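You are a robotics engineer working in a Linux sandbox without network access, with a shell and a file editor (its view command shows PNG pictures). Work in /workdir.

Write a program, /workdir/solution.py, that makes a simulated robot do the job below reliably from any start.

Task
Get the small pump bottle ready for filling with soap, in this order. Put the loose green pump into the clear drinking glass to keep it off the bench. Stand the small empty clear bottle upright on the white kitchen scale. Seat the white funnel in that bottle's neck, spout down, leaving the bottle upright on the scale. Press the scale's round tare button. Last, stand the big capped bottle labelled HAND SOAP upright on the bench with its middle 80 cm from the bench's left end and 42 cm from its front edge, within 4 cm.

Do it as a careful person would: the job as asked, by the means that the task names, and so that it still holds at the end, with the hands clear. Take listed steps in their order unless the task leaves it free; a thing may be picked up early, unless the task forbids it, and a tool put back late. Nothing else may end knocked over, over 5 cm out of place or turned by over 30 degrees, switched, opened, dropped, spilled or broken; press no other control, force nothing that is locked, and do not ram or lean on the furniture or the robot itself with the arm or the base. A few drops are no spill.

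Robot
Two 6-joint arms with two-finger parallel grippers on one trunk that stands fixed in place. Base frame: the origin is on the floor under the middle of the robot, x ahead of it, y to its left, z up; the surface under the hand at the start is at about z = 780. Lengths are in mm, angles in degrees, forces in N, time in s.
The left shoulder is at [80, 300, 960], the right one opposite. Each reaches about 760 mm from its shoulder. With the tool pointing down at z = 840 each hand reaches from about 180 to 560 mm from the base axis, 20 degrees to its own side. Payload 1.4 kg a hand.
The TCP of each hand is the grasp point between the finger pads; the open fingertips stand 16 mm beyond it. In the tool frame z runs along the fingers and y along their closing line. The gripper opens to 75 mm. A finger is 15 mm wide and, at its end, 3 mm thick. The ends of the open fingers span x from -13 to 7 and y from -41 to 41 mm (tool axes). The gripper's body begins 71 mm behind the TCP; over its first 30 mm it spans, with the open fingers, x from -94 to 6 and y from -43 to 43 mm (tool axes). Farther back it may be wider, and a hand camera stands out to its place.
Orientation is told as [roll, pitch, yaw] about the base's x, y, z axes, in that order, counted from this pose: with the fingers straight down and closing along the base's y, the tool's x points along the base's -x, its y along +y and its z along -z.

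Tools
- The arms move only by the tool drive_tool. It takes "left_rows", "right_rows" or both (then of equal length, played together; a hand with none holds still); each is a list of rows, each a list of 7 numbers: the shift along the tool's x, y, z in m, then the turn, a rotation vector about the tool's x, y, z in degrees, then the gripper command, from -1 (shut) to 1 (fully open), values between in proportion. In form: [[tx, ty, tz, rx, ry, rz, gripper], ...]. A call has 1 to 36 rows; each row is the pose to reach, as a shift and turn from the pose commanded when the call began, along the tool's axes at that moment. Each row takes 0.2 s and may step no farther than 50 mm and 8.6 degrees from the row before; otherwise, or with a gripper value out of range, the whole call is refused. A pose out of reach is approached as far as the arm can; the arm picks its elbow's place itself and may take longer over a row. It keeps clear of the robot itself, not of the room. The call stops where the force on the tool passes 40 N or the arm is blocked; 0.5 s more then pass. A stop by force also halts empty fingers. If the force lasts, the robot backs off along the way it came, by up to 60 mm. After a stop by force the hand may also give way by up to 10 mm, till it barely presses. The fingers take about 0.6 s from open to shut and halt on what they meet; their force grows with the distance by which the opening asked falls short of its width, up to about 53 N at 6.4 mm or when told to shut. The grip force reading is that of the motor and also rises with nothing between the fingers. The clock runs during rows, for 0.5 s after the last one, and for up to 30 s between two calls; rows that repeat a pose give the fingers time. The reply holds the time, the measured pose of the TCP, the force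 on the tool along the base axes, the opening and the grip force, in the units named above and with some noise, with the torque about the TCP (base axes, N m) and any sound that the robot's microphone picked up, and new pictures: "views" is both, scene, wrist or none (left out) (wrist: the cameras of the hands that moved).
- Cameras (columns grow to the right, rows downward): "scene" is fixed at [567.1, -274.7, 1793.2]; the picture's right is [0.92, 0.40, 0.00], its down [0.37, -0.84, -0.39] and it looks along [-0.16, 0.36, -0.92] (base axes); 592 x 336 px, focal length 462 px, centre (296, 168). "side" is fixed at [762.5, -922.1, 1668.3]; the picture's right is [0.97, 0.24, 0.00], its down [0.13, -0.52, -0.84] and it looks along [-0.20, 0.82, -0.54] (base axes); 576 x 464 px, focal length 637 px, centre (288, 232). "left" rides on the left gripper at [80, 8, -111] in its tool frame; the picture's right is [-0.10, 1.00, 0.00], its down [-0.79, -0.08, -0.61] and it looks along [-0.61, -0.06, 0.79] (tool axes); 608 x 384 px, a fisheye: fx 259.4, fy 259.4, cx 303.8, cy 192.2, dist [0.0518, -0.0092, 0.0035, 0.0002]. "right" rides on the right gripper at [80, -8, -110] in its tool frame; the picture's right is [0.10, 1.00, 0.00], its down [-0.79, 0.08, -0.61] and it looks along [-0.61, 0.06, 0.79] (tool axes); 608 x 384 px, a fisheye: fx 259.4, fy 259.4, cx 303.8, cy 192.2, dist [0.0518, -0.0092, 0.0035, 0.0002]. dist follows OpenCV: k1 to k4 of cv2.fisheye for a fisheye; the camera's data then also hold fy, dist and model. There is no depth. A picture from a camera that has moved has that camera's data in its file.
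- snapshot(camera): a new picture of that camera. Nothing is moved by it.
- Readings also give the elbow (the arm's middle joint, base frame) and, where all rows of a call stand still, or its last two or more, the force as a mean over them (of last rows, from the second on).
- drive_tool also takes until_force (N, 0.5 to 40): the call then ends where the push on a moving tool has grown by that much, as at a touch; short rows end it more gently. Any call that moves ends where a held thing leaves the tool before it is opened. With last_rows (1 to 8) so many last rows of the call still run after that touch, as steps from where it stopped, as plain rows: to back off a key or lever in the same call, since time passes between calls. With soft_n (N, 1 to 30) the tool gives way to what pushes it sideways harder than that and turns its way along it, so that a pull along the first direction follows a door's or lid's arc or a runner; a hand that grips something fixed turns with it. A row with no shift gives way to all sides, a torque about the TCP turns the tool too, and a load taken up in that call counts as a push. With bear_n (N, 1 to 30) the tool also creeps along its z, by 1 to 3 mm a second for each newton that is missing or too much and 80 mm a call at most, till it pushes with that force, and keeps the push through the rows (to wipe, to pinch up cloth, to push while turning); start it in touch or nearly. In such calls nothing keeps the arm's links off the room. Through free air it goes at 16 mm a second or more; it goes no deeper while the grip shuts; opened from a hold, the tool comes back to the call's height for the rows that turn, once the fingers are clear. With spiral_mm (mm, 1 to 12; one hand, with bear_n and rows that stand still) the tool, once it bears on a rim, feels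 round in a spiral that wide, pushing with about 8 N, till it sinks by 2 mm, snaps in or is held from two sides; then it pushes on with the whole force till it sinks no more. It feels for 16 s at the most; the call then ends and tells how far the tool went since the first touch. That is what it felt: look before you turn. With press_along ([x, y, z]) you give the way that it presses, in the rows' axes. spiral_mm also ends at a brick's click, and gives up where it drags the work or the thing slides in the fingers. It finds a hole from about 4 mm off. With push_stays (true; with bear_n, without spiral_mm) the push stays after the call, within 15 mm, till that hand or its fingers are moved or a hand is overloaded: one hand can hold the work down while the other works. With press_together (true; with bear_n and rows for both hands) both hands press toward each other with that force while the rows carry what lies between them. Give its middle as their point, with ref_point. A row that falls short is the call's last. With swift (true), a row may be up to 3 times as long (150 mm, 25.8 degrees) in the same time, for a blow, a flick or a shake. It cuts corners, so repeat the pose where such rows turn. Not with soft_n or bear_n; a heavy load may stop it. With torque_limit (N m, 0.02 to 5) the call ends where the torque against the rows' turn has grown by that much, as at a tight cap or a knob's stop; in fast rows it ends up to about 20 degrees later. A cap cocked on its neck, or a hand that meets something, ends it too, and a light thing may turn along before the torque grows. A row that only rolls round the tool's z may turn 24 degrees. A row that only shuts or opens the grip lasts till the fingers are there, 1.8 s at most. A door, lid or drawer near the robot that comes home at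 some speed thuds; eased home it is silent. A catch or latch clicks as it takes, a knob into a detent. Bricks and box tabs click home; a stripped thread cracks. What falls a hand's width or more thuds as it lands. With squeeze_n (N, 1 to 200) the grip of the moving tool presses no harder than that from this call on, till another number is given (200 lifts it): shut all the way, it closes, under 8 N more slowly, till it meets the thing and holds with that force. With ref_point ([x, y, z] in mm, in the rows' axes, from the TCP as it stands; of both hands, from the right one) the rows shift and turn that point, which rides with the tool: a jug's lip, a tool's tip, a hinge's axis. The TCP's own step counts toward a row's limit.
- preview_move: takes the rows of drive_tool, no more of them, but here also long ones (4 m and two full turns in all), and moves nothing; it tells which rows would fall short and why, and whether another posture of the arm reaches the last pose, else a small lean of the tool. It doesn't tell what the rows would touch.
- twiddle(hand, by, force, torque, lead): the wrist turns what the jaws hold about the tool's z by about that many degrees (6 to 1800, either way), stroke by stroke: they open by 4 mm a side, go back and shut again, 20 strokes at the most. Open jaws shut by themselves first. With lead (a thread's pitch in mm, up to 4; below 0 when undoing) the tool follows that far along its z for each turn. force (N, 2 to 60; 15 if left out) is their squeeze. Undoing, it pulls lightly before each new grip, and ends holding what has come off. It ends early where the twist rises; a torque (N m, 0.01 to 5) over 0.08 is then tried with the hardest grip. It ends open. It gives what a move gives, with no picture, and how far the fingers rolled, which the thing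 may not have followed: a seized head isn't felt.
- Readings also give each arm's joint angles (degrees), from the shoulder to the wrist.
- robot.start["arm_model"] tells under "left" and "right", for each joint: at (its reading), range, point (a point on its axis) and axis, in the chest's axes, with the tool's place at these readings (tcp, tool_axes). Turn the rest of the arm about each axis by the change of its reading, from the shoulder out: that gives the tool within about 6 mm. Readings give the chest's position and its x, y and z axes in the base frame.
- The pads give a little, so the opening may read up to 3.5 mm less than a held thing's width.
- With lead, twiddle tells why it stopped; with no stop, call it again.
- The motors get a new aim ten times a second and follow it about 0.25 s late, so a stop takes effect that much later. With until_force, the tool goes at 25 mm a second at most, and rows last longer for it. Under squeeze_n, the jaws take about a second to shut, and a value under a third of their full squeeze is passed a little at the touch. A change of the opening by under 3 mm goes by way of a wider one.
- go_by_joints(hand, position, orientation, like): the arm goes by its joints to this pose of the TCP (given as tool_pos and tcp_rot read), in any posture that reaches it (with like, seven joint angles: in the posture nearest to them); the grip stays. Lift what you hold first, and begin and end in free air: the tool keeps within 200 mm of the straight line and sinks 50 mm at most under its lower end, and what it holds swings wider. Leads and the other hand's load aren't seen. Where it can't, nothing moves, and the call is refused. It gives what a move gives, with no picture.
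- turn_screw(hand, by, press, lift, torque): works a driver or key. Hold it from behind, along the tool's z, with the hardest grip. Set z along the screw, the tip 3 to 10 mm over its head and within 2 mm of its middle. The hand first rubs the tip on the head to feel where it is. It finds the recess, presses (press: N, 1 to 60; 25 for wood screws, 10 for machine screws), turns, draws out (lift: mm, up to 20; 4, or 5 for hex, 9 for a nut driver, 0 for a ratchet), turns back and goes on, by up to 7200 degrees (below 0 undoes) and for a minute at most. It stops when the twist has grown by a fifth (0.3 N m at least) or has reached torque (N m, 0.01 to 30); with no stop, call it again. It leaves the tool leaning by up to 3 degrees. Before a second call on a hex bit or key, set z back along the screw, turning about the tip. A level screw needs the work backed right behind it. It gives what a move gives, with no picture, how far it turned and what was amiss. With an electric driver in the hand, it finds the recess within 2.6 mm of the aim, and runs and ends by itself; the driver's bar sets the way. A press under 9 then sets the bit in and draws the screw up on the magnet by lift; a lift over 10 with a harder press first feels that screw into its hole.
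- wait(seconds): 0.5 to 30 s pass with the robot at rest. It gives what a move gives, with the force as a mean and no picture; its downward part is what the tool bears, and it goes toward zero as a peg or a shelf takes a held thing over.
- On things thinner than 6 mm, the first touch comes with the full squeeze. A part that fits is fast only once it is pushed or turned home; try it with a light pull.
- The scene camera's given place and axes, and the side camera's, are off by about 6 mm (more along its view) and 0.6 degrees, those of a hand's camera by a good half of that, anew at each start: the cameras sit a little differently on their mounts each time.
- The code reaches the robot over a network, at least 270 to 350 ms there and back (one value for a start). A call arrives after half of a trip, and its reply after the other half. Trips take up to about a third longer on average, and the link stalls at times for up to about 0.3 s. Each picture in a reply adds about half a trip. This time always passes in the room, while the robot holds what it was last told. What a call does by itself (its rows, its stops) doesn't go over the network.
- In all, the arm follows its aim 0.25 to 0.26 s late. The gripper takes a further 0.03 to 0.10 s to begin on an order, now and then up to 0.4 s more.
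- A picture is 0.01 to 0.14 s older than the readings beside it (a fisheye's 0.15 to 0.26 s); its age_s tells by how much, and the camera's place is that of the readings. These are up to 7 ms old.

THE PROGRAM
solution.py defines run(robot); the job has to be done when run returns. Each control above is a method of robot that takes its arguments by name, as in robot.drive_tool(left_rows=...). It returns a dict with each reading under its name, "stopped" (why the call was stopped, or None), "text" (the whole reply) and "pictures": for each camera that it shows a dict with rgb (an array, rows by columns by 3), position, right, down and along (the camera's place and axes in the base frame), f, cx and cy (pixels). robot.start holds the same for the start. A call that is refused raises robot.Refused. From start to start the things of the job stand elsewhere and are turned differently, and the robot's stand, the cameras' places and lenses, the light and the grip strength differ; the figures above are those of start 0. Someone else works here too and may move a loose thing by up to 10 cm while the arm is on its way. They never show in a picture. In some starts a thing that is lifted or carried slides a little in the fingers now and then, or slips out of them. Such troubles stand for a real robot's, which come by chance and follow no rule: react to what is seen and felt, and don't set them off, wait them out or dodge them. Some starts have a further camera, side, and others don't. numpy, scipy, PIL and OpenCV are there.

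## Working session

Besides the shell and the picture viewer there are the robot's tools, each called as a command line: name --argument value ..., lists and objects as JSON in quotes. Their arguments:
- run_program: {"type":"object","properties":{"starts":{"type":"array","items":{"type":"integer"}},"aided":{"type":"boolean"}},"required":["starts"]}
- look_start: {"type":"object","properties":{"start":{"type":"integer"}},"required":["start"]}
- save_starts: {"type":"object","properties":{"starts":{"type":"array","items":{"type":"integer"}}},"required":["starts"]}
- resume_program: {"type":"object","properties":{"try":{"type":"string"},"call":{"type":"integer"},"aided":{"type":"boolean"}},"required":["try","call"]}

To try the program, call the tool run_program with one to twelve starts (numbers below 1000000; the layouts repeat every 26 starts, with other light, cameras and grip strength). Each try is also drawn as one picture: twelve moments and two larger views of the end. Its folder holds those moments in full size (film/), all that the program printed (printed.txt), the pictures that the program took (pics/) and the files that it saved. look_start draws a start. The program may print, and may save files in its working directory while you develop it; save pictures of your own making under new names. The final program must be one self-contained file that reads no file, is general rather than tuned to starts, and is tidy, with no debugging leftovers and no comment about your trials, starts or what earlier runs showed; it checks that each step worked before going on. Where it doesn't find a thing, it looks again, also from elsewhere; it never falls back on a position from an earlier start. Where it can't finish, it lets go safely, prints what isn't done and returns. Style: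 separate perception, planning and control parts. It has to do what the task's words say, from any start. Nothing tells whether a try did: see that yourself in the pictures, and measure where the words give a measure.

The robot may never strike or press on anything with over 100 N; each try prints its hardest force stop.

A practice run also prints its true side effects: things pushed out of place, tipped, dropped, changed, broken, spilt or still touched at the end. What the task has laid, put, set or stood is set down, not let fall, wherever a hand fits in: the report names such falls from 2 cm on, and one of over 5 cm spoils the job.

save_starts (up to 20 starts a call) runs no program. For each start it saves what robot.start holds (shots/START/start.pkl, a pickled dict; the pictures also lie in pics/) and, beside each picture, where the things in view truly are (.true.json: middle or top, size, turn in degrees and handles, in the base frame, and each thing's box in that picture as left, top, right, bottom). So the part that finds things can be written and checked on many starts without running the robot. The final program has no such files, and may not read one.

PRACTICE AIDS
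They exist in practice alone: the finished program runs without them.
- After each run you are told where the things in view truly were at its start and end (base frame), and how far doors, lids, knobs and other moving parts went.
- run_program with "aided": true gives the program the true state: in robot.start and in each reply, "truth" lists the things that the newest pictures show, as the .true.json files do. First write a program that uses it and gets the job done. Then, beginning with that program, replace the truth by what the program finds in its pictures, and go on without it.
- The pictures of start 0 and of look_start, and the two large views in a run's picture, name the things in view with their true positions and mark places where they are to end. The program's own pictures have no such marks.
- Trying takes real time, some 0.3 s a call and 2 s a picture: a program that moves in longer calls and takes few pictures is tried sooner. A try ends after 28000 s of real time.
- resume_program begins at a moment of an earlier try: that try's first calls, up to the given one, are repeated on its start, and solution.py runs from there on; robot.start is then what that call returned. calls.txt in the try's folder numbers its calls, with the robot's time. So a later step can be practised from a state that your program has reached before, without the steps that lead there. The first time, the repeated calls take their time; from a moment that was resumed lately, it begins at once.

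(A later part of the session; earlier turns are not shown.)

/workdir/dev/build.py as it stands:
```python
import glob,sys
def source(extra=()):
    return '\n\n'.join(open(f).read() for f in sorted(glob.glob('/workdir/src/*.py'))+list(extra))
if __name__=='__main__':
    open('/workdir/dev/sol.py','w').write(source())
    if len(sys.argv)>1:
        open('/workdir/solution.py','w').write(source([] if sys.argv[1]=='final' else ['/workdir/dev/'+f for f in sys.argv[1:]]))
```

```bash
cd /workdir/dev; n=$(grep -m1 TARE ../runs/035_start126/trace.txt | awk '{print $1}'); ./trs 035_start126 $n $((n+20)) 150; for f in ../runs/03[345]*/trace.txt; do awk '/TARE/{t=1;c=0} t&&/ look /{c=0} t&&/ move /{c++} t&&/click/{printf "%d ",c; exit}' $f; done
```

```text
118 move left t 273.4 [ 81.6 516. 1050.6] err [-2.3 0.5 1.4] F [1.7 1.1 3.4] w 74.5
118 TARE
118 plan press ('left', 0.5, 'tilt', 40)
119 move left t 279.3 [388. 128.7 867.7] err [1.2 0.5 1.5] F [ 0.3 -0.9 2.1] w 0.0
120 look left [ 0.7 0.2 -0.3] sca0.76 soa0.67 fun0.64 gla0.72 bot0.62
121 move left t 282.4 [386.8 129.2 836.1] err [-0.1 0.9 -0.3] F [0.4 0.2 2.2] w 0.0
122 look left [ 0.4 0.3 -0.6] sca0.69 soa0.70 fun0.86 gla0.77 bot0.68
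123 move left t 285.1 [384.7 129.8 823.3] err [-2.3 1.5 -0.2] F [ 0.6 -0.4 1.8] w 0.0
124 move left t 286.8 [388. 127.3 824.1] err [ 1.1 -1.1 0.8] F [-1.3 2.4 2.4] w 0.0
125 move left t 288.4 [387.9 127.7 823.9] err [ 1. -0.7 0.6] F [-0.2 0.8 1.3] w 0.0
126 TEXT None ['heard: click']
126 move left t 290.6 [387. 128.2 815.4] err [ 0.1 -0.2 2. ] F [ 0.3 -0.2 4. ] w 0.0
127 move left t 292.2 [386.2 127.8 814.7] err [-0.7 -0.6 1.4] F [0.1 1.1 4.5] w 0.0
128 move left t 293.8 [387.2 128.1 814.6] err [ 1.1 0.3 -0. ] F [-2.5 1.3 5. ] w 0.0
129 move left t 296.5 [388. 128.4 865.7] err [ 1.1 0.1 -0.7] F [-0.8 0.4 -3.4] w 0.0
130 move left t 302.3 [ 82.5 514.5 1049.4] err [-0.3 -0.8 0.1] F [0.8 1. 1.5] w 0.0
131 look scene 0 fro0.88 sca0.92 soa0.66 pum0.72 fun0.77 gla0.94 bot0.42
131 look scene 0 fro0.88 sca0.92 soa0.66 pum0.73 fun0.77 gla0.94 bot0.41
131 BRING soap
131 plan grasp soap ('right', 1.8, 'tilt', 70)
131 PICK soap
131 APPROACH soap
132 move right t 309.9 [584.8 -24.7 987.3] err [ 2.1 -0.4 -1.8] F [-4.3 -3.8 -0.4] w 75.0
133 look right [-0.6 -0.5 1.4] sca0.89 soa0.49 fun0.69 bot0.46
133 SEEK_NEARBY soap
133 find soap right 0.15[644. -2.] 0.14[620. -21.] 0.14[667. 19.] 0.13[673. 185.]
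134 move right t 313.7 [619.1 -3.1 973.4] err [-1. 1.7 0.3] F [-5.2 -3.3 -1.1] w 75.0
135 look right [ 0.1 -0.3 0.4] sca0.91 soa0.58 fun0.85
135 SEEK_NEARBY soap
135 find soap right 0.17[650. 2.] 0.15[633. -13.] 0.15[673. 160.] 0.15[665. 14.]
136 move right t 317.0 [653.4 13.6 959.3] err [ 0.6 1.2 -0.3] F [-8.2 -5.5 -2.2] w 75.0
137 look right [-0.3 0.8 0. ] soa0.62
138 move right t 319.9 [681.4 26. 949. ] err [ 0.3 -0.5 1.2] F [-8. -4.2 0.6] w 75.0
1 1 1 2 1 2 1 1 1 1 1 1 1 2 3 1 1 2 1 1 1 1 1 1 1 1 1 3 1 1 1 1 2 1 2 1 
```

```bash
cd /workdir/dev; python build.py final; cd ..; wc solution.py; grep -n -i "hook\|_Rec\|pickle\|open(" solution.py; awk 'length>120' solution.py | wc -l; python -m pyflakes solution.py 2>&1 | head
```

```text
  2368  12804 116182 solution.py
0
python3.13: No module named pyflakes
```

```bash
cd /workdir; sed -n 1,420p solution.py
```

```text
"""Gets the small pump bottle ready for filling with soap.

The parts, in order: geometry, the robot's build, the things' shapes, perception, planning,
control and the job. Lengths are in mm and angles in degrees; poses are 4 x 4 matrices.
"""
import contextlib
import copy
import itertools
from dataclasses import dataclass, field

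import cv2
import numpy as np
from scipy import ndimage
from scipy.spatial import cKDTree
from scipy.spatial.transform import Rotation

# ======================================================================================
# Geometry
# ======================================================================================

X, Y, Z = np.eye(3)
BENCH_HEIGHT = 780.0


def turn(vector):
    """The pose that turns by a rotation vector."""
    pose = np.eye(4)
    pose[:3, :3] = cv2.Rodrigues(np.radians(vector))[0]
    return pose


def shift(vector):
    pose = np.eye(4)
    pose[:3, 3] = vector
    return pose


def nudge(six):
    """The pose of a shift (first three numbers) and a rotation vector (last three)."""
    pose = turn(six[3:])
    pose[:3, 3] = six[:3]
    return pose


def as_six(pose):
    """The inverse of nudge."""
    return np.r_[pose[:3, 3], Rotation.from_matrix(pose[:3, :3]).as_rotvec(degrees=True)]


def inverse(pose):
    result = np.eye(4)
    result[:3, :3] = pose[:3, :3].T
    result[:3, 3] = -pose[:3, 3] @ pose[:3, :3]
    return result


def place(pose, points):
    return np.asarray(points) @ pose[:3, :3].T + pose[:3, 3]


def length(vectors):
    return np.linalg.norm(vectors, axis=-1)


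def unit(vectors):
    return vectors / (length(vectors)[..., None] + 1e-12)


def wrapped(angle, period):
    """The angle nearest to zero that differs from the given one by whole periods."""
    return (angle + period / 2) % period - period / 2


def bearing(vector):
    return np.degrees(np.arctan2(vector[1], vector[0]))


def lean(pose):
    """The angle between a pose's z axis and the vertical."""
    return np.degrees(np.arccos(np.clip(pose[2, 2], -1, 1)))


def raised(pose, height):
    return shift(height * Z) @ pose


def backed(tool, distance):
    return tool @ shift(-distance * Z)


def straight(first, last, step=12.0):
    """Poses along a straight line that turn evenly from the first to the last."""
    change = as_six(inverse(first) @ last)
    count = int(max(length(change[:3]), 3 * length(change[3:])) / step) + 1
    return [first @ nudge(change * share) for share in np.linspace(0, 1, count + 1)[1:]]


def pointing(heading, tilt):
    """The tool's turn with its fingers tilted from straight down toward a heading."""
    return turn(heading * Z) @ turn((180 - tilt) * Y)


def aimed(point, ahead, closing):
    """The tool pose at a point with its fingers along ahead, closing as nearly as they can along closing."""
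    across = unit(np.cross(closing, ahead))
    pose = shift(point)
    pose[:3, :3] = np.c_[across, np.cross(ahead, across), ahead]
    return pose


def circle(count):
    angles = np.linspace(0, 2 * np.pi, count, endpoint=False)
    return np.c_[np.cos(angles), np.sin(angles), np.zeros(count)]


def spaced(first, last, step):
    """Evenly spaced values or points from first to last, no more than step apart."""
    span = np.linalg.norm(np.subtract(last, first))
    return np.linspace(first, last, int(np.ceil(span / step)) + 1)


def lattice(xs, ys, zs):
    return np.stack(np.meshgrid(xs, ys, zs, indexing="ij"), axis=-1).reshape(-1, 3)


def box_surface(low, high, step):
    points = lattice(*(spaced(a, b, step) for a, b in zip(low, high)))
    return points[((points == low) | (points == high)).any(axis=1)]


# ======================================================================================
# The robot's build
# ======================================================================================

HANDS = ("left", "right")
OTHER = {"left": "right", "right": "left"}
FULL_OPENING = 75.0
FINGER_TIP = 16.0


class Chain:
    """One arm's kinematics. The angles are swing, shoulder, elbow, wrist pitch, yaw and roll."""

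    AXES = np.array([Z, Y, Y, Y, X, Z])
    SHOULDER, UPPER_ARM, FOREARM, WRIST = 20.0, 264.0, 252.2, 74.0
    TOOL = np.array([44.0, 0.0, 166.5])
    LOW = np.array([-140.0, -80.0, 14.0, -74.0, -88.0, -118.0])
    HIGH = np.array([140.0, 118.0, 161.0, 101.7, 88.0, 118.0])

    def __init__(self, start, hand):
        x, y, _ = start["arm_model"][hand]["point"][0]
        self.base = np.add(start["chest position"], (x, y, 0.0))
        self.steps = [self.base, self.SHOULDER * X, self.UPPER_ARM * Z, self.FOREARM * Z,
                      self.WRIST * Z, 0 * Z]

    def links(self, angles):
        """The poses of the six links and, last, of the tool."""
        poses = [np.eye(4)]
        for step, axis, angle in zip(self.steps, self.AXES, angles):
            joint = turn(angle * axis)
            joint[:3, 3] = step
            poses.append(poses[-1] @ joint)
        return poses[1:] + [poses[-1] @ shift(self.TOOL)]

    def tool(self, angles):
        return self.links(angles)[-1]

    def solve(self, pose):
        """The elbow-up angles for a tool pose; beyond reach the elbow comes out straight."""
        wrist = place(pose, -self.TOOL) - self.base
        swing = bearing(wrist)
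        axes = turn(-swing * Z) @ pose
        pitch = np.arctan2(axes[0, 2], axes[2, 2]) % (2 * np.pi)
        yaw = -np.arcsin(np.clip(axes[1, 2], -1, 1))
        roll = np.arctan2(axes[1, 0], axes[1, 1])
        out = length(wrist[:2]) - self.SHOULDER - self.WRIST * np.sin(pitch)
        up = wrist[2] - self.WRIST * np.cos(pitch)
        upper, fore = self.UPPER_ARM, self.FOREARM
        elbow = np.arccos(np.clip((out**2 + up**2 - upper**2 - fore**2) / (2 * upper * fore), -1, 1))
        shoulder = np.arctan2(out, up) - np.arctan2(fore * np.sin(elbow), upper + fore * np.cos(elbow))
        return np.r_[swing, np.degrees([shoulder, elbow, pitch - shoulder - elbow, yaw, roll])]

    def levers(self, angles, point=(0, 0, 0)):
        """How far a point of the tool goes for each degree of each joint: one column a joint."""
        links = self.links(angles)
        return np.radians([np.cross(link[:3, :3] @ axis, place(links[-1], point) - link[:3, 3])
                           for link, axis in zip(links, self.AXES)]).T

    @staticmethod
    def burdens(angles):
        """How heavily the arm's own weight bears on each joint, in arbitrary units."""
        moments = np.sin(np.radians(np.cumsum(angles[1:4]))) * (2.0, 1.0, 0.5)
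        return np.r_[0, np.cumsum(moments[::-1])[::-1], 0, 0]

    def slack(self, angles):
        """How far the tightest joint is from its end."""
        return np.minimum(angles - self.LOW, self.HIGH - angles).min()


def finger_surface():
    """Points on the +y finger of a shut gripper."""
    heights, backs, widths = np.array([(-71, -94, 24), (-55, -94, 24), (-48, -76, 23), (-38, -50, 19),
                                       (-15, -33, 9.5), (4, -19, 5.5), (16, -9, 3)]).T
    return np.vstack([lattice(spaced(np.interp(z, heights, backs), 7, 12),
                              (0, np.interp(z, heights, widths)), [z])
                      for z in np.union1d(heights, np.arange(-32, 16, 7))])


FINGER = finger_surface()
TOOL_LINK = 6
LINK_PIECES = [
    (1, box_surface((-35, -40, -35), (35, 40, 299), 30)),
    (2, box_surface((-85, -45, -30), (32, 45, 80), 30)),
    (2, box_surface((-70, -34, 80), (0, 34, 190), 25)),
    (2, box_surface((-45, -36, 190), (32, 36, 284), 25)),
    (3, box_surface((-92, -36, -25), (32, 36, 106), 22)),
    (TOOL_LINK, np.vstack([31 * circle(12) + (-44, 0, z) for z in range(-160, -99, 20)])),
    (TOOL_LINK, box_surface((-94, -45, -101), (6, 45, -72), 15)),
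]
CAMERA_PLACE = np.array([80.0, 0.0, -111.0])
CAMERA_BODY = box_surface((70, -27, -141), (108, 27, -103), 19)
CAMERA_PIECES = [(TOOL_LINK, box_surface((-15, -12, -135), (70, 12, -115), 20)), (TOOL_LINK, CAMERA_BODY)]


def hand_pieces(hand, opening):
    """The fingers and the rack that shows between them, as point sets in the tool's frame."""
    finger = FINGER + opening / 2 * Y
    rack = box_surface((-5, -45, -72), (6, 32 - opening / 2, -63), 20)
    return [finger, finger * (1, -1, 1), rack * (1, 1 if hand == "right" else -1, 1)]


# ======================================================================================
# The things' shapes, and the outlines by which they show in a picture
# ======================================================================================

DARKER, LIGHTER, DARK_LINE, LIGHT_LINE, ANY_EDGE, GREY_EDGE, GREEN_EDGE, RIM = range(8)


@dataclass
class Outline:
    """Points on a thing, the ways along and out of its outline there, and how each one looks."""
    points: np.ndarray
    along: np.ndarray
    outward: np.ndarray
    cues: np.ndarray

    @staticmethod
    def level(points, outward, cue):
        outward = np.broadcast_to(outward, np.shape(points))
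        return Outline(np.asarray(points), np.cross(Z, outward), outward, np.full(len(points), cue))

    @staticmethod
    def ring(radius, centre, cue):
        return Outline.level(radius * circle(96) + centre, circle(96), cue)

    @staticmethod
    def line(first, last, outward, cue, step=2.0):
        points = spaced(first, last, step)[1:-1]
        along, outward = (np.tile(way, (len(points), 1)) for way in (unit(points[1] - points[0]), outward))
        return Outline(points, along, outward, np.full(len(points), cue))

    @staticmethod
    def rectangle(half, corner, centre, cue, step):
        """A level rectangle from its half sides and the radius of its corners."""
        inner = np.r_[np.subtract(half, corner), 0]
        parts = [Outline.line(centre + way * (inner + corner) - np.cross(Z, way) * inner,
                              centre + way * (inner + corner) + np.cross(Z, way) * inner, way, cue, step)
                 for way in (X, Y, -X, -Y)]
        if corner:
            ways = place(turn(7.5 * Z), circle(24))
            parts.append(Outline.level(centre + np.sign(ways) * inner + corner * ways, ways, cue))
        return Outline.joined(parts)

    @staticmethod
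    def joined(parts):
        return Outline(*(np.concatenate(column) for column in zip(*(vars(part).values() for part in parts))))

    def only(self, which):
        return Outline(*(column[which] for column in vars(self).values()))

    def outline(self, eye):
        """A mark looks the same from anywhere."""
        return self


class Lathe:
    """A round solid from (height, radius) rows; a third column is the radius along y of an oval."""

    def __init__(self, profile, cue=None, opaque=False, pose=np.eye(4), outlined_below=np.inf):
        profile = np.array(profile, float)
        self.heights, self.radii = profile[:, 0], profile[:, 1:].max(axis=1)
        self.cue, self.opaque, self.pose, self.outlined_below = cue, opaque, pose, outlined_below
        corners = np.vstack([self.heights[0] * Z, profile[:, [1, -1, 0]], self.heights[-1] * Z])
        rings = np.vstack([spaced(a, b, 2.5)[:-1] for a, b in itertools.pairwise(corners)] + [corners[-1]])
        mesh = place(pose, rings[:, None] * (circle(60) + Z))
        following = np.roll(mesh, -1, axis=1)
        self.normals = unit(np.cross(following[1:] - mesh[:-1], mesh[1:] - following[:-1]))
        self.ring_edges = (mesh[1:-1] + following[1:-1]) / 2
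        self.side_edges = (following[:-1] + following[1:]) / 2
        self.surface = mesh[::3, ::4].reshape(-1, 3)

    def outline(self, eye):
        """The mesh edges between a face turned toward the eye and one turned away from it."""
        parts = []
        for points, first, second in ((self.ring_edges, self.normals[:-1], self.normals[1:]),
                                      (self.side_edges, self.normals, np.roll(self.normals, -1, axis=1))):
            sight = eye - points
            a, b = (first * sight).sum(axis=-1), (second * sight).sum(axis=-1)
            edge = (a * b < 0) & (points[..., 2] < self.outlined_below)
            outward = unit(first[edge] * abs(b[edge, None]) + second[edge] * abs(a[edge, None]))
            parts.append(Outline(points[edge], unit(np.cross(outward, sight[edge])), outward,
                                 np.full(edge.sum(), self.cue)))
        return Outline.joined(parts)

    def offsets(self, points):
        """How far points lie outside the solid's side, and beyond its ends."""
        points = place(inverse(self.pose), points)
        height = points[..., 2]
        return (length(points[..., :2]) - np.interp(height, self.heights, self.radii),
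                np.maximum(self.heights[0] - height, height - self.heights[-1]))

    def distance(self, points):
        """How far points are from the solid; below zero inside it."""
        out, over = self.offsets(points)
        return np.where((out > 0) & (over > 0), np.hypot(out, over), np.maximum(out, over))

    def wall_distance(self, points):
        """How far points are from the side, as if the solid were hollow and open."""
        out, over = self.offsets(points)
        return np.hypot(out, np.maximum(over, 0))


class Block:
    """A box-shaped solid."""
    cue, opaque = None, False

    def __init__(self, low, high):
        self.low, self.high = np.array(low, float), np.array(high, float)
        self.surface = lattice(*zip(low, high))

    def distance(self, points):
        out = np.maximum(self.low - points, points - self.high)
        return length(np.maximum(out, 0)) + np.minimum(out.max(axis=-1), 0)


class Rim:
    """The edge of an opaque thing's opening."""

    def __init__(self, radius, height):
        self.ring, self.centre = Outline.ring(radius, height * Z, RIM), height * Z

    def outline(self, eye):
        """From below only the near arc shows; from barely above, the far one outshines it."""
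        elevation = unit(eye - self.centre)[2]
        near = ((eye - self.ring.points) * self.ring.outward).sum(axis=1) > 0
        return self.ring if elevation > 0.06 else self.ring.only(near == (elevation < 0))


@dataclass
class Shape:
    """A thing's solid parts, and the marks on it that show besides their outlines."""
    solids: list
    marks: list = field(default_factory=list)

    def outline(self, eye):
        parts = self.marks + [solid for solid in self.solids if solid.cue is not None]
        return Outline.joined([part.outline(eye) for part in parts])

    def distance(self, points):
        return np.min([solid.distance(points) for solid in self.solids], axis=0)

    def surface(self):
        return np.vstack([solid.surface for solid in self.solids])

    def foot(self):
        return self.surface()[:, 2].min() * Z

    def middle(self):
        heights = self.surface()[:, 2]
        return (heights.min() + heights.max()) / 2 * Z

    def resting(self, attitude):
        """The pose, turned so, that has the middle over the origin and the lowest point level with it."""
        pose = attitude @ shift(-self.middle())
        return raised(pose, -place(pose, self.surface())[:, 2].min())

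    def hides(self, points, eye):
        """Which of the points lie behind an opaque part, seen from the eye."""
        hidden = np.zeros(len(points), bool)
        ways = unit(eye - points)
        for solid in self.solids:
            if solid.opaque:
                centre = solid.surface.mean(axis=0)
                reach = length(solid.surface - centre).max()
                steps = ((centre - points) * ways).sum(axis=1)[:, None] + np.linspace(-reach, reach, 25)
                samples = points[:, None] + ways[:, None] * np.maximum(steps, 0)[..., None]
                hidden |= (solid.distance(samples) < -1.5).any(axis=1)
        return hidden


SCALE_TOP = 18.0
PAN = np.array([18.0, 0.0, SCALE_TOP])
DISPLAY = np.array([-86.0, 0.0, SCALE_TOP])
BUTTON = np.array([-86.0, -55.0, 21.0])
GLASS_FLOOR, GLASS_TOP = 15.0, 92.0
BOTTLE_TOP, FUNNEL_TOP, SOAP_TOP = 128.0, 72.0, 177.0
FUNNEL_RIM = 31.6
PUMP_TIP = -118.5

SHAPES = {
    "front": Shape([], [Outline.line(500 * Y, -500 * Y, -X, ANY_EDGE, 15)]),
    "end": Shape([], [Outline.line(0 * X, 400 * X, Y, ANY_EDGE, 10)]),
    "scale": Shape([Block((-110, -85, 0), (110, 85, SCALE_TOP))],
                   [Outline.rectangle((110, 85), 20, SCALE_TOP * Z, DARKER, 6),
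                    Outline.rectangle((12, 30), 0, DISPLAY, LIGHTER, 4),
                    Outline.ring(9, BUTTON - Z, LIGHTER)]),
    "glass": Shape([Lathe([(0, 36), (GLASS_TOP, 39.5)])], [Outline.ring(38.5, 91 * Z, DARK_LINE)]),
    "bottle": Shape([Lathe([(0, 21, 16), (4, 24.5, 19.5), (92, 24.3, 19.2), (100, 20.5, 17), (108, 14, 13.5),
                            (114, 12, 12), (BOTTLE_TOP, 11.6, 11.6)], GREY_EDGE)]),
    "funnel": Shape([Lathe([(0, 5.3), (30, 6.4), (60, 30.5), (FUNNEL_TOP, 32.4)], ANY_EDGE, opaque=True,
```

```bash
cd /workdir; sed -n 420,900p solution.py
```

```text
    "funnel": Shape([Lathe([(0, 5.3), (30, 6.4), (60, 30.5), (FUNNEL_TOP, 32.4)], ANY_EDGE, opaque=True,
                           outlined_below=70)],
                    [Rim(FUNNEL_RIM, FUNNEL_TOP)]),
    "soap": Shape([Lathe([(161, 16.3), (SOAP_TOP, 16.3)], ANY_EDGE, opaque=True),
                   Lathe([(0, 29), (5, 33), (122, 33), (135, 26.5), (152, 15), (161, 15)], GREY_EDGE, opaque=True)]),
    "pump": Shape([Lathe([(-8, 13.8), (4.5, 14), (6.5, 11.5)], GREEN_EDGE, opaque=True),
                   Lathe([(24, 5.8), (31, 6.8), (34, 9), (36.5, 9), (38.5, 6)], GREEN_EDGE, opaque=True),
                   Lathe([(4, 4), (29.5, 3.2)], GREEN_EDGE, opaque=True, pose=shift(37.5 * Z) @ turn(101 * Y)),
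                   Lathe([(PUMP_TIP, 2), (-36, 2), (-25, 5), (24, 5)])]),
}


def gripper_shape(hand):
    """The open gripper's edges that a hand's own camera sees against the room."""
    marks = [Outline.line(*np.array(ends) * (1, 1 if hand == "right" else -1, 1), Z, LIGHTER)
             for ends in ([(6, -22, -63), (6, -7, -63)], [(6, 0, -73), (6, 17, -73)])]
    for side in (1, -1):
        inner = (np.array([(-9, 0.65, 16), (-19, 0.6, 4), (-45, -0.1, -42)]) + FULL_OPENING / 2 * Y) * (1, side, 1)
        outer = (np.array([(6, 3.9, 8), (6, 8.4, -13.5), (6, 22.9, -48)]) + FULL_OPENING / 2 * Y) * (1, side, 1)
        marks += [Outline.line(a, b, -side * Y, LIGHTER) for a, b in itertools.pairwise(inner)]
        marks += [Outline.line(a, b, side * Y, LIGHTER) for a, b in itertools.pairwise(outer)]
    return Shape([], marks)


def disc(radius, *heights):
    """A few points spread over a level disc at each of the heights."""
    return np.vstack([circle(count) * radius * share + height * Z
                      for height in heights for count, share in ((3, 0.45), (8, 1))])


@dataclass
class Patch:
    """Points on or around a thing that should show a tint, and how much that counts."""
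    tint: str
    points: np.ndarray
    weight: float = 1.0


@dataclass
class Look:
    """One way in which a thing rests: its tints, its pose, and the turns and steps to seek it in."""
    patches: list
    rest: np.ndarray = field(default_factory=lambda: np.eye(4))
    turns: tuple = (0,)
    grid: float = 4.0


def lying(name, tilt, patches, spin=0):
    """The look of a thing that lies with its axis tilted so far from the vertical."""
    return Look(patches, SHAPES[name].resting(turn(tilt * X) @ turn(spin * Z)), range(0, 360, 10))


FRONT_LOOK = Look([Patch("wood", lattice((15, 35), spaced(-400, 400, 40), [0])),
                   Patch("not wood", lattice((-15, -35), spaced(-400, 400, 40), [0]))], turns=range(-70, 71))
END_LOOK = Look([Patch("wood", lattice(spaced(20, 200, 30), (-15, -40, -80), [0])),
                 Patch("not wood", lattice(spaced(20, 200, 30), (15, 40, 80, 160), [0]))])
PUMP_PATCHES = [Patch("green", [(0, 0, 0)]), Patch("green", lattice((-8, 8), [0], (-4, 2))),
                Patch("green", [(0, 0, 30), (10, 0, 35), (20, 0, 33)]),
                Patch("not green", [(0, 0, -17), (-22, 0, 0), (-18, 0, 25), (0, 0, 48), (22, 0, 0), (18, 0, 18)])]
BOTTLE_BODY = disc(12, 20, 60, 100)
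BOTTLE_PATCHES = [Patch("busy", BOTTLE_BODY), Patch("changed", BOTTLE_BODY, 0.8),
                  Patch("grey", BOTTLE_BODY, 0.6), Patch("wood", BOTTLE_BODY, 0.6)]
AROUND_BOTTLE = 48 * circle(16) + 55 * Z
AROUND_FUNNEL = 40 * circle(12) + FUNNEL_TOP * Z

# The things in the order in which they are sought, each with its usual look first.
LOOKS = {
    "scale": [Look([Patch("white", disc(72, SCALE_TOP)), Patch("white", lattice((-92, 92), (-72, 72), [SCALE_TOP])),
                    Patch("not white", Outline.rectangle((122, 97), 0, SCALE_TOP * Z, DARKER, 40).points, 0.8)],
                   turns=range(0, 360, 4), grid=6)],
    "soap": [Look([Patch("greenish", disc(25, 105)), Patch("white", disc(9, SOAP_TOP), 0.7)]),
             lying("soap", 90, [Patch("greenish", disc(22, 15, 60, 110)), Patch("grey", disc(9, 169), 0.7)])],
    "pump": [lying("pump", 87, PUMP_PATCHES, spin) for spin in (196, -16)],
    "funnel": [Look([Patch("busy", 31 * circle(12) + FUNNEL_TOP * Z), Patch("grey", disc(22, FUNNEL_TOP), 0.75),
                     Patch("not grey", AROUND_FUNNEL, 0.75), Patch("wood", AROUND_FUNNEL)]),
               lying("funnel", 67, [Patch("changed", np.vstack([disc(18, 58), disc(2, 10, 30)]), 0.85),
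                                    Patch("grey", disc(18, 58), 0.75)])],
    "glass": [Look([Patch("busy", 38 * circle(12) + GLASS_TOP * Z), Patch("wood", disc(30, 30, 60, 90), 0.9)])],
    "bottle": [Look(BOTTLE_PATCHES + [Patch("not busy", AROUND_BOTTLE, 0.7), Patch("wood", AROUND_BOTTLE)],
                    turns=range(0, 180, 45)),
               lying("bottle", 90, BOTTLE_PATCHES)],
}


# ======================================================================================
# Perception
# ======================================================================================


def soft(response, half=0.04):
    """A response squeezed into 0 to 1."""
    response = np.maximum(response, 0)
    return response / (response + half)


class Picture:
    """One picture with its lens, and how strongly it shows each kind of edge."""

    def __init__(self, camera, data):
        self.camera = camera
        self.rgb = np.asarray(data["rgb"], np.float32)
        self.stated = shift(data["position"])
        self.stated[:3, :3] = Rotation.from_matrix(np.c_[data["right"], data["down"], data["along"]]).as_matrix()
        self.focal, self.centre = data["f"], np.array([data["cx"], data["cy"]]) - 0.5
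        self.bend = np.r_[data["dist"][::-1], 1] if data.get("model") == "fisheye" else None
        red, green, blue = cv2.split(self.rgb)
        self.grey = (red + green + blue) / 3
        self.warmth = (red - (green + blue) / 2) / (self.grey + 12)
        self.greenness = (green - np.maximum(red, blue)) / (self.grey + 25)
        local = cv2.GaussianBlur(self.grey, (0, 0), 3)
        level = cv2.blur(cv2.dilate(local, np.ones((9, 9))), (5, 5))[..., None] * 0.9 + 12
        first, second = ((0, 1), (1, 0)), ((0, 2), (1, 1), (2, 0))
        self.grey_slope = self.derivatives(self.grey, 0.8, first) / level
        self.grey_curve = self.derivatives(self.grey - local, 1.0, second) / level
        self.warm_slope = self.derivatives(self.warmth, 1.1, first)
        self.green_slope = self.derivatives(self.greenness, 0.9, first)
        rows, columns = np.indices(self.grey.shape)
        self.open = np.zeros(self.grey.shape, np.uint8)
        self.open[3:-3, 3:-3] = 1
        if self.bend is not None:
            self.open[np.hypot(columns - self.centre[0], rows - self.centre[1]) > 0.485 * columns.shape[1]] = 0

    @staticmethod
    def derivatives(image, blur, orders):
        return np.dstack([ndimage.gaussian_filter(image, blur, order) for order in orders])

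    def project(self, points):
        """The pixels of points given in the camera's frame."""
        if self.bend is None:
            return self.centre + self.focal * points[..., :2] / np.maximum(points[..., 2:], 1)
        across = length(points[..., :2]) + 1e-9
        angle = np.minimum(np.arctan2(across, points[..., 2]), 1.8)
        radius = self.focal * angle * np.polyval(self.bend, angle**2)
        return self.centre + points[..., :2] * (radius / across)[..., None]

    @staticmethod
    def sample(image, pixels, how=cv2.INTER_CUBIC):
        count = pixels.size // 2
        grid = np.zeros((count // 256 + 1, 256, 2), np.float32)
        grid.reshape(-1, 2)[:count] = pixels.reshape(-1, 2)
        values = cv2.remap(image, grid, None, how).reshape((-1,) + image.shape[2:])
        return values[:count].reshape(pixels.shape[:-1] + image.shape[2:])

    def shows(self, pixels):
        return self.sample(self.open, pixels, cv2.INTER_NEAREST) > 0

    def cover(self, points, margin):
        """Rules out what lies behind a convex piece, given in the camera's frame."""
        points = points[points[:, 2] > 0]
        if len(points) > 2:
            hull = cv2.convexHull(self.project(points).round().astype(np.int32))
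            cv2.fillConvexPoly(self.open, hull, 0)
            if margin:
                cv2.polylines(self.open, [hull], True, 0, 2 * margin)

    def response(self, cue, pixels, normals):
        """How much the picture looks like that cue at the pixels, going out along the normals."""
        def slope(image):
            return (self.sample(image, pixels) * normals).sum(axis=-1)

        if cue in (DARK_LINE, LIGHT_LINE):
            across, down = normals[..., 0], normals[..., 1]
            weights = np.stack([across**2, 2 * across * down, down**2], axis=-1)
            return (self.sample(self.grey_curve, pixels) * weights).sum(axis=-1) * (2 if cue == DARK_LINE else -2)
        if cue == RIM:
            line, edge = (self.response(part, pixels, normals) for part in (LIGHT_LINE, ANY_EDGE))
            return np.maximum(line, 0) + 0.7 * edge
        if cue == GREEN_EDGE:
            return 0.35 * np.maximum(slope(self.grey_slope), 0) - slope(self.green_slope)
        if cue == ANY_EDGE:
            return np.hypot(slope(self.grey_slope), 1.5 * slope(self.warm_slope))
        if cue == GREY_EDGE:
            return 0.6 * np.minimum(abs(slope(self.grey_slope)), 0.5) + 2.5 * slope(self.warm_slope)
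        return slope(self.grey_slope) * (1 if cue == LIGHTER else -1)

    def responses(self, cues, pixels, normals):
        """Like response, with one cue for each row of pixels."""
        result = np.zeros(pixels.shape[:-1], np.float32)
        for cue in np.unique(cues):
            result[cues == cue] = self.response(cue, pixels[cues == cue], normals[cues == cue])
        return result

    def trace(self, outline, pose):
        """The pixels and outward normals of an outline at a pose in the camera's frame."""
        pixels, along, outward = (self.project(place(pose, outline.points + 0.3 * way))
                                  for way in (0, outline.along, outline.outward))
        normals = unit((along - pixels)[:, ::-1] * (1, -1))
        return pixels, normals * np.sign(((outward - pixels) * normals).sum(axis=1))[:, None]

    def fits(self, shape, into_camera, rest, spots):
        """How well, from 0 to 1, a shape's outline lies on edges when it rests so at spots close together."""
        pose = into_camera @ shift(spots.mean(axis=0)) @ rest
        eye = inverse(pose)[:3, 3]
        outline = shape.outline(eye)
        pixels, normals = self.trace(outline, pose)
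        keep = np.unique(pixels // max(2, np.ptp(pixels, axis=0).max() / 32), axis=0, return_index=True)[1]
        keep = keep[~shape.hides(outline.points[keep], eye)]
        pixels = self.project(place(into_camera, place(rest, outline.points[keep])[:, None] + spots))
        edges = soft(self.responses(outline.cues[keep], pixels, normals[keep, None]), 0.05)
        return np.where(self.shows(pixels), edges, 0.25).sum(axis=0) / max(len(keep), 1)


class Belief:
    """A joint normal estimate of named groups of small corrections."""

    def __init__(self):
        self.mean, self.covariance, self.slots = np.zeros(0), np.zeros((0, 0)), {}

    def __getitem__(self, name):
        return self.mean[self.slots[name]]

    def fade(self, name, keep, added):
        """Keeps that share of a group and adds doubt: a covariance, or standard deviations."""
        added = np.diag(np.square(added)) if np.ndim(added) == 1 else added
        if name not in self.slots:
            self.slots[name] = slice(len(self.mean), len(self.mean) + len(added))
            self.mean, self.covariance = np.pad(self.mean, (0, len(added))), np.pad(self.covariance, (0, len(added)))
        slot = self.slots[name]
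        scale = np.ones(len(self.mean))
        scale[slot] = keep
        self.mean = self.mean * scale
        self.covariance = self.covariance * np.outer(scale, scale)
        self.covariance[slot, slot] += added

    def root(self):
        values, vectors = np.linalg.eigh(self.covariance)
        return vectors * np.sqrt(np.maximum(values, 0))

    def sensitivity(self, pose_of, names):
        """How a pose moves with each correction: one 3 x 4 matrix each, to apply to world points."""
        result = np.zeros((len(self.mean), 3, 4))
        back = inverse(pose_of())
        for name in names:
            for index in range(self.slots[name].start, self.slots[name].stop):
                self.mean[index] += 1e-3
                result[index] = (pose_of() @ back - np.eye(4))[:3] * 1e3
                self.mean[index] -= 1e-3
        return result


@dataclass
class Thing:
    """A thing with its first guessed pose, in the world or in the tool's frame of a hand."""
    shape: Shape
    anchor: np.ndarray
    hand: str = None


class Poll:
    """Adds up, over views from all sides, how well a standing oval thing fits at each spot and spin.

    In a single view, a wrong spin passes for a shift of some millimetres.
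    """

    SPINS, REACH = range(0, 180, 15), 16

    def __init__(self, shape, centre):
        steps = spaced(-self.REACH, self.REACH, 1)
        self.shape, self.centre, self.spots, self.votes = shape, centre, centre + lattice(steps, steps, [0]), {}

    def vote(self, picture, camera):
        """Takes in a picture, in place of any earlier one from the same viewpoint."""
        self.votes[tuple(camera[:3, 3] // 30)] = np.array(
            [picture.fits(self.shape, inverse(camera), turn(spin * Z), self.spots) for spin in self.SPINS])

    def winner(self):
        total = sum(self.votes.values())
        spin, spot = np.unravel_index(total.argmax(), total.shape)
        return shift(self.spots[spot]) @ turn(self.SPINS[spin] * Z)


class Clutter:
    """How high unknown things on the bench may reach, on a grid."""

    STEP, CORNER, CELLS = 15.0, np.array([-300.0, -1050.0]), (100, 140)

    def __init__(self):
        self.heights = np.zeros(self.CELLS)

    def spots(self):
        xs, ys = (corner + self.STEP * np.arange(count) for corner, count in zip(self.CORNER, self.CELLS))
        return lattice(xs, ys, [BENCH_HEIGHT])

    def mark(self, middle, radius, top):
        near = length(self.spots()[:, :2] - middle[:2]) < radius
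        self.heights = np.maximum(self.heights, top * near.reshape(self.CELLS))

    def gap(self, points):
        cells = np.clip(np.rint((points[:, :2] - self.CORNER) / self.STEP).astype(int), 0, np.subtract(self.CELLS, 1))
        return (points[:, 2] - self.heights[tuple(cells.T)]).min()


class World:
    """Where the things, the hands and the cameras truly are.

    The arms' readings and the cameras' stated places are off by millimetres and degrees, so
    their errors are estimated along with the things' poses.
    """

    PLAY = np.array([0.17, 0.15, 0.15, 0.17, 0.17, 0.17])

    def __init__(self, start):
        self.chains = {hand: Chain(start, hand) for hand in HANDS}
        self.belief, self.clutter = Belief(), Clutter()
        self.things, self.angles, self.opening = {}, {}, {}
        for camera in ("scene", "side"):
            self.belief.fade(camera, 0, [5, 5, 10, 0.5, 0.5, 0.5])
        for hand in HANDS:
            self.belief.fade(hand, 0, [2, 2, 4.5, 0.35, 0.35, 0.35])
            self.belief.fade((hand, "base"), 0, [14, 6, 5, 0.5, 0.8, 0])
            self.belief.fade((hand, "tool"), 0, [2, 2, 2])
            self.belief.fade((hand, "zero"), 0, [1.5, 2, 2, 2.5, 2.5, 2.5])
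            self.belief.fade((hand, "flex"), 0, [0, 0.3, 0.5, 0.5, 0, 0])
            self.belief.fade((hand, "play"), 0, self.PLAY)
        self.read(start)

    def read(self, reply):
        """Takes in the readings of a reply."""
        for hand in HANDS:
            pose = shift(reply[hand + "_tool_pos"])
            pose[:3, :3] = Rotation.from_euler("xyz", reply[hand + "_tcp_rot"], degrees=True).as_matrix()
            angles = self.chains[hand].solve(pose @ pointing(0, 0))
            moved = abs(angles - self.angles.get(hand, angles))
            keep = np.exp(-length(moved) / 80 - 0.3 * np.clip(moved - 0.15, 0, 1))
            self.belief.fade((hand, "play"), keep, self.PLAY * np.sqrt(1 - keep**2))
            self.angles[hand], self.opening[hand] = angles, reply[hand + "_width"]

    def joint_errors(self, hand, angles):
        return self.belief[hand, "zero"] + self.belief[hand, "play"] + self.belief[hand, "flex"] * Chain.burdens(angles)

    def base_error(self, hand):
        base = self.chains[hand].base
        return shift(base) @ nudge(self.belief[hand, "base"]) @ shift(-base)

    def links(self, hand, angles=None):
        """The true poses of an arm's links when its joints read so, or as they read now."""
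        angles = self.angles[hand] if angles is None else angles
        links = self.base_error(hand) @ np.array(self.chains[hand].links(angles + self.joint_errors(hand, angles)))
        links[TOOL_LINK] = links[TOOL_LINK] @ shift(self.belief[hand, "tool"])
        return links

    def tool(self, hand, angles=None):
        return self.links(hand, angles)[TOOL_LINK]

    def angles_for(self, hand, pose):
        """What the joints read when the tool truly has that pose."""
        angles = self.chains[hand].solve(inverse(self.base_error(hand)) @ pose @ shift(-self.belief[hand, "tool"]))
        return angles - self.joint_errors(hand, angles - self.joint_errors(hand, angles))

    def camera(self, picture):
        pose = picture.stated @ nudge(self.belief[picture.camera])
        if picture.camera in HANDS:
            hand = picture.camera
            return self.tool(hand) @ inverse(self.chains[hand].tool(self.angles[hand])) @ pose
        return pose

    def pose(self, name):
        thing = self.things[name]
        pose = thing.anchor @ nudge(self.belief[name])
        return self.tool(thing.hand) @ pose if thing.hand else pose

    def position(self, name, point=(0, 0, 0)):
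        return place(self.pose(name), point)

    def grip(self, name):
        """A held thing's pose in the tool's frame."""
        return self.things[name].anchor @ nudge(self.belief[name])

    def held(self, hand):
        return next((name for name, thing in self.things.items() if thing.hand == hand), None)

    def put(self, name, pose, doubt, hand=None, shape=None):
        """Starts a thing afresh at a pose, free or in a hand."""
        self.things[name] = Thing(shape or SHAPES[name], inverse(self.tool(hand)) @ pose if hand else pose, hand)
        self.doubt(name, doubt, keep=0)

    def doubt(self, name, deviations, keep=1):
        """Adds doubt about a thing's shift and turn in the world's axes, or about the grasp point in the tool's."""
        thing = self.things[name]
        effect = np.kron(np.eye(2), thing.anchor[:3, :3].T)
        if thing.hand:
            effect[:3, 3:] = thing.anchor[:3, :3].T @ np.radians(np.cross(np.eye(3), thing.anchor[:3, 3])).T
        self.belief.fade(name, keep, effect @ np.diag(np.square(deviations)) @ effect.T)

    def rest(self, name, pose, spread):
        """Starts a thing afresh where it stands or lies, its place known to about that spread."""
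        if name == "pump" or lean(pose) > 20:
            self.put(name, pose, [spread, spread, 2, 4, 4, 8])
            self.belief.fade(name, 1, [0, 0, 0, 0, 0, 15])
        elif pose[2, 3] > BENCH_HEIGHT + 50:
            self.put(name, pose, [spread, spread, 2, 3, 3, 1])
        else:
            upright = shift(pose[:3, 3]) @ turn(bearing(pose[:3, 0]) * Z)
            self.put(name, upright, [spread, spread, 0.3, 0.1, 0.1, 30 if name == "bottle" else 2])

    def middle(self, name):
        return self.position(name, SHAPES[name].middle())

    def centre(self):
        """The middle of the job's things, as far as they are known, or else of the bench ahead."""
        places = [self.position(name) for name in LOOKS if name in self.things]
        return np.mean(places, axis=0) if places else self.position("front", 280 * X)

    def grounded(self, points):
        """The points of the bench, or of the scale, that lie under the given ones."""
        points = np.array(points, float)
        points[..., 2] = BENCH_HEIGHT
        if "scale" in self.things:
            points[..., 2] += SCALE_TOP * (SHAPES["scale"].distance(place(inverse(self.pose("scale")), points)) < 3)
        return points

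    def depth(self, points):
        """How far points lie behind the bench's front edge."""
        return place(inverse(self.pose("front")), points)[..., 0]

    @contextlib.contextmanager
    def trial(self):
        """Takes back, afterwards, all that was learnt within."""
        saved = copy.deepcopy(self.belief), dict(self.things)
        try:
            yield
        finally:
            self.belief, self.things = saved

    @staticmethod
    def arm_groups(hand):
        return [(hand, part) for part in ("base", "zero", "flex", "play", "tool")] if hand in HANDS else []

    def pieces(self, hand, angles=None, opening=None):
        """The convex pieces of an arm with its hand and camera, as point sets in the world."""
        links = self.links(hand, angles)
        fingers = hand_pieces(hand, self.opening[hand] if opening is None else opening)
        return [place(links[link], points)
                for link, points in CAMERA_PIECES + LINK_PIECES + [(TOOL_LINK, piece) for piece in fingers]]

    def mask_robot(self, picture):
        back = inverse(self.camera(picture))
        for hand in HANDS:
            own = hand == picture.camera
            for piece in self.pieces(hand)[len(CAMERA_PIECES) if own else 0:]:
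                picture.cover(place(back, piece), 3)


class Sighting:
    """One thing's outline as it should show in a picture, and the edges found across it.

    The gains tell by how many pixels each point moves outward with each number of a state.
    """

    STEP = 0.5

    def __init__(self, pixels, normals, cues, gains, noise, picture, now):
        self.pixels, self.normals, self.gains, self.noise, self.now = pixels, normals, gains, noise, now.copy()
        self.reach = float(np.clip(np.ceil(3.5 * length(gains).max()), 6, 50))
        self.offsets = np.arange(-self.reach, self.reach + 0.1, self.STEP)
        across = pixels[:, None] + normals[:, None] * self.offsets[:, None]
        self.profiles = picture.responses(cues, across, normals[:, None]) * picture.shows(across)
        self.rows = np.arange(len(pixels))
        self.share = min(1.0, 16 / len(pixels))
        self.match(now)

    def columns(self, offsets):
        return np.clip(np.rint((offsets + self.reach) / self.STEP).astype(int), 1, len(self.offsets) - 2)

    def expected(self, state):
        return self.gains @ (state - self.now)

    def match(self, state):
        """Finds, for each point, the edge next to where the state puts it."""
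        near = np.exp(-(self.offsets - self.expected(state)[:, None]) ** 2 / 8)
        column = self.columns(self.offsets[np.argmax(soft(self.profiles, 0.1) * near, axis=1)])
        for _ in range(3):
            before, peak, after = (self.profiles[self.rows, column + step] for step in (-1, 0, 1))
            top = np.clip((after - before) / np.maximum(4 * peak - 2 * before - 2 * after, 1e-6), -1, 1)
            self.found = self.offsets[column] + self.STEP * top
            column = self.columns(self.found)
        self.strength = soft(np.maximum(peak, 0) ** 2, 0.03**2)

    def agreement(self, state):
        """For each point, from 0 to 1, how well a clear edge lies where the state puts it."""
        return self.strength / (1 + ((self.found - self.expected(state)) / (2.5 * self.noise)) ** 2) ** 2
```

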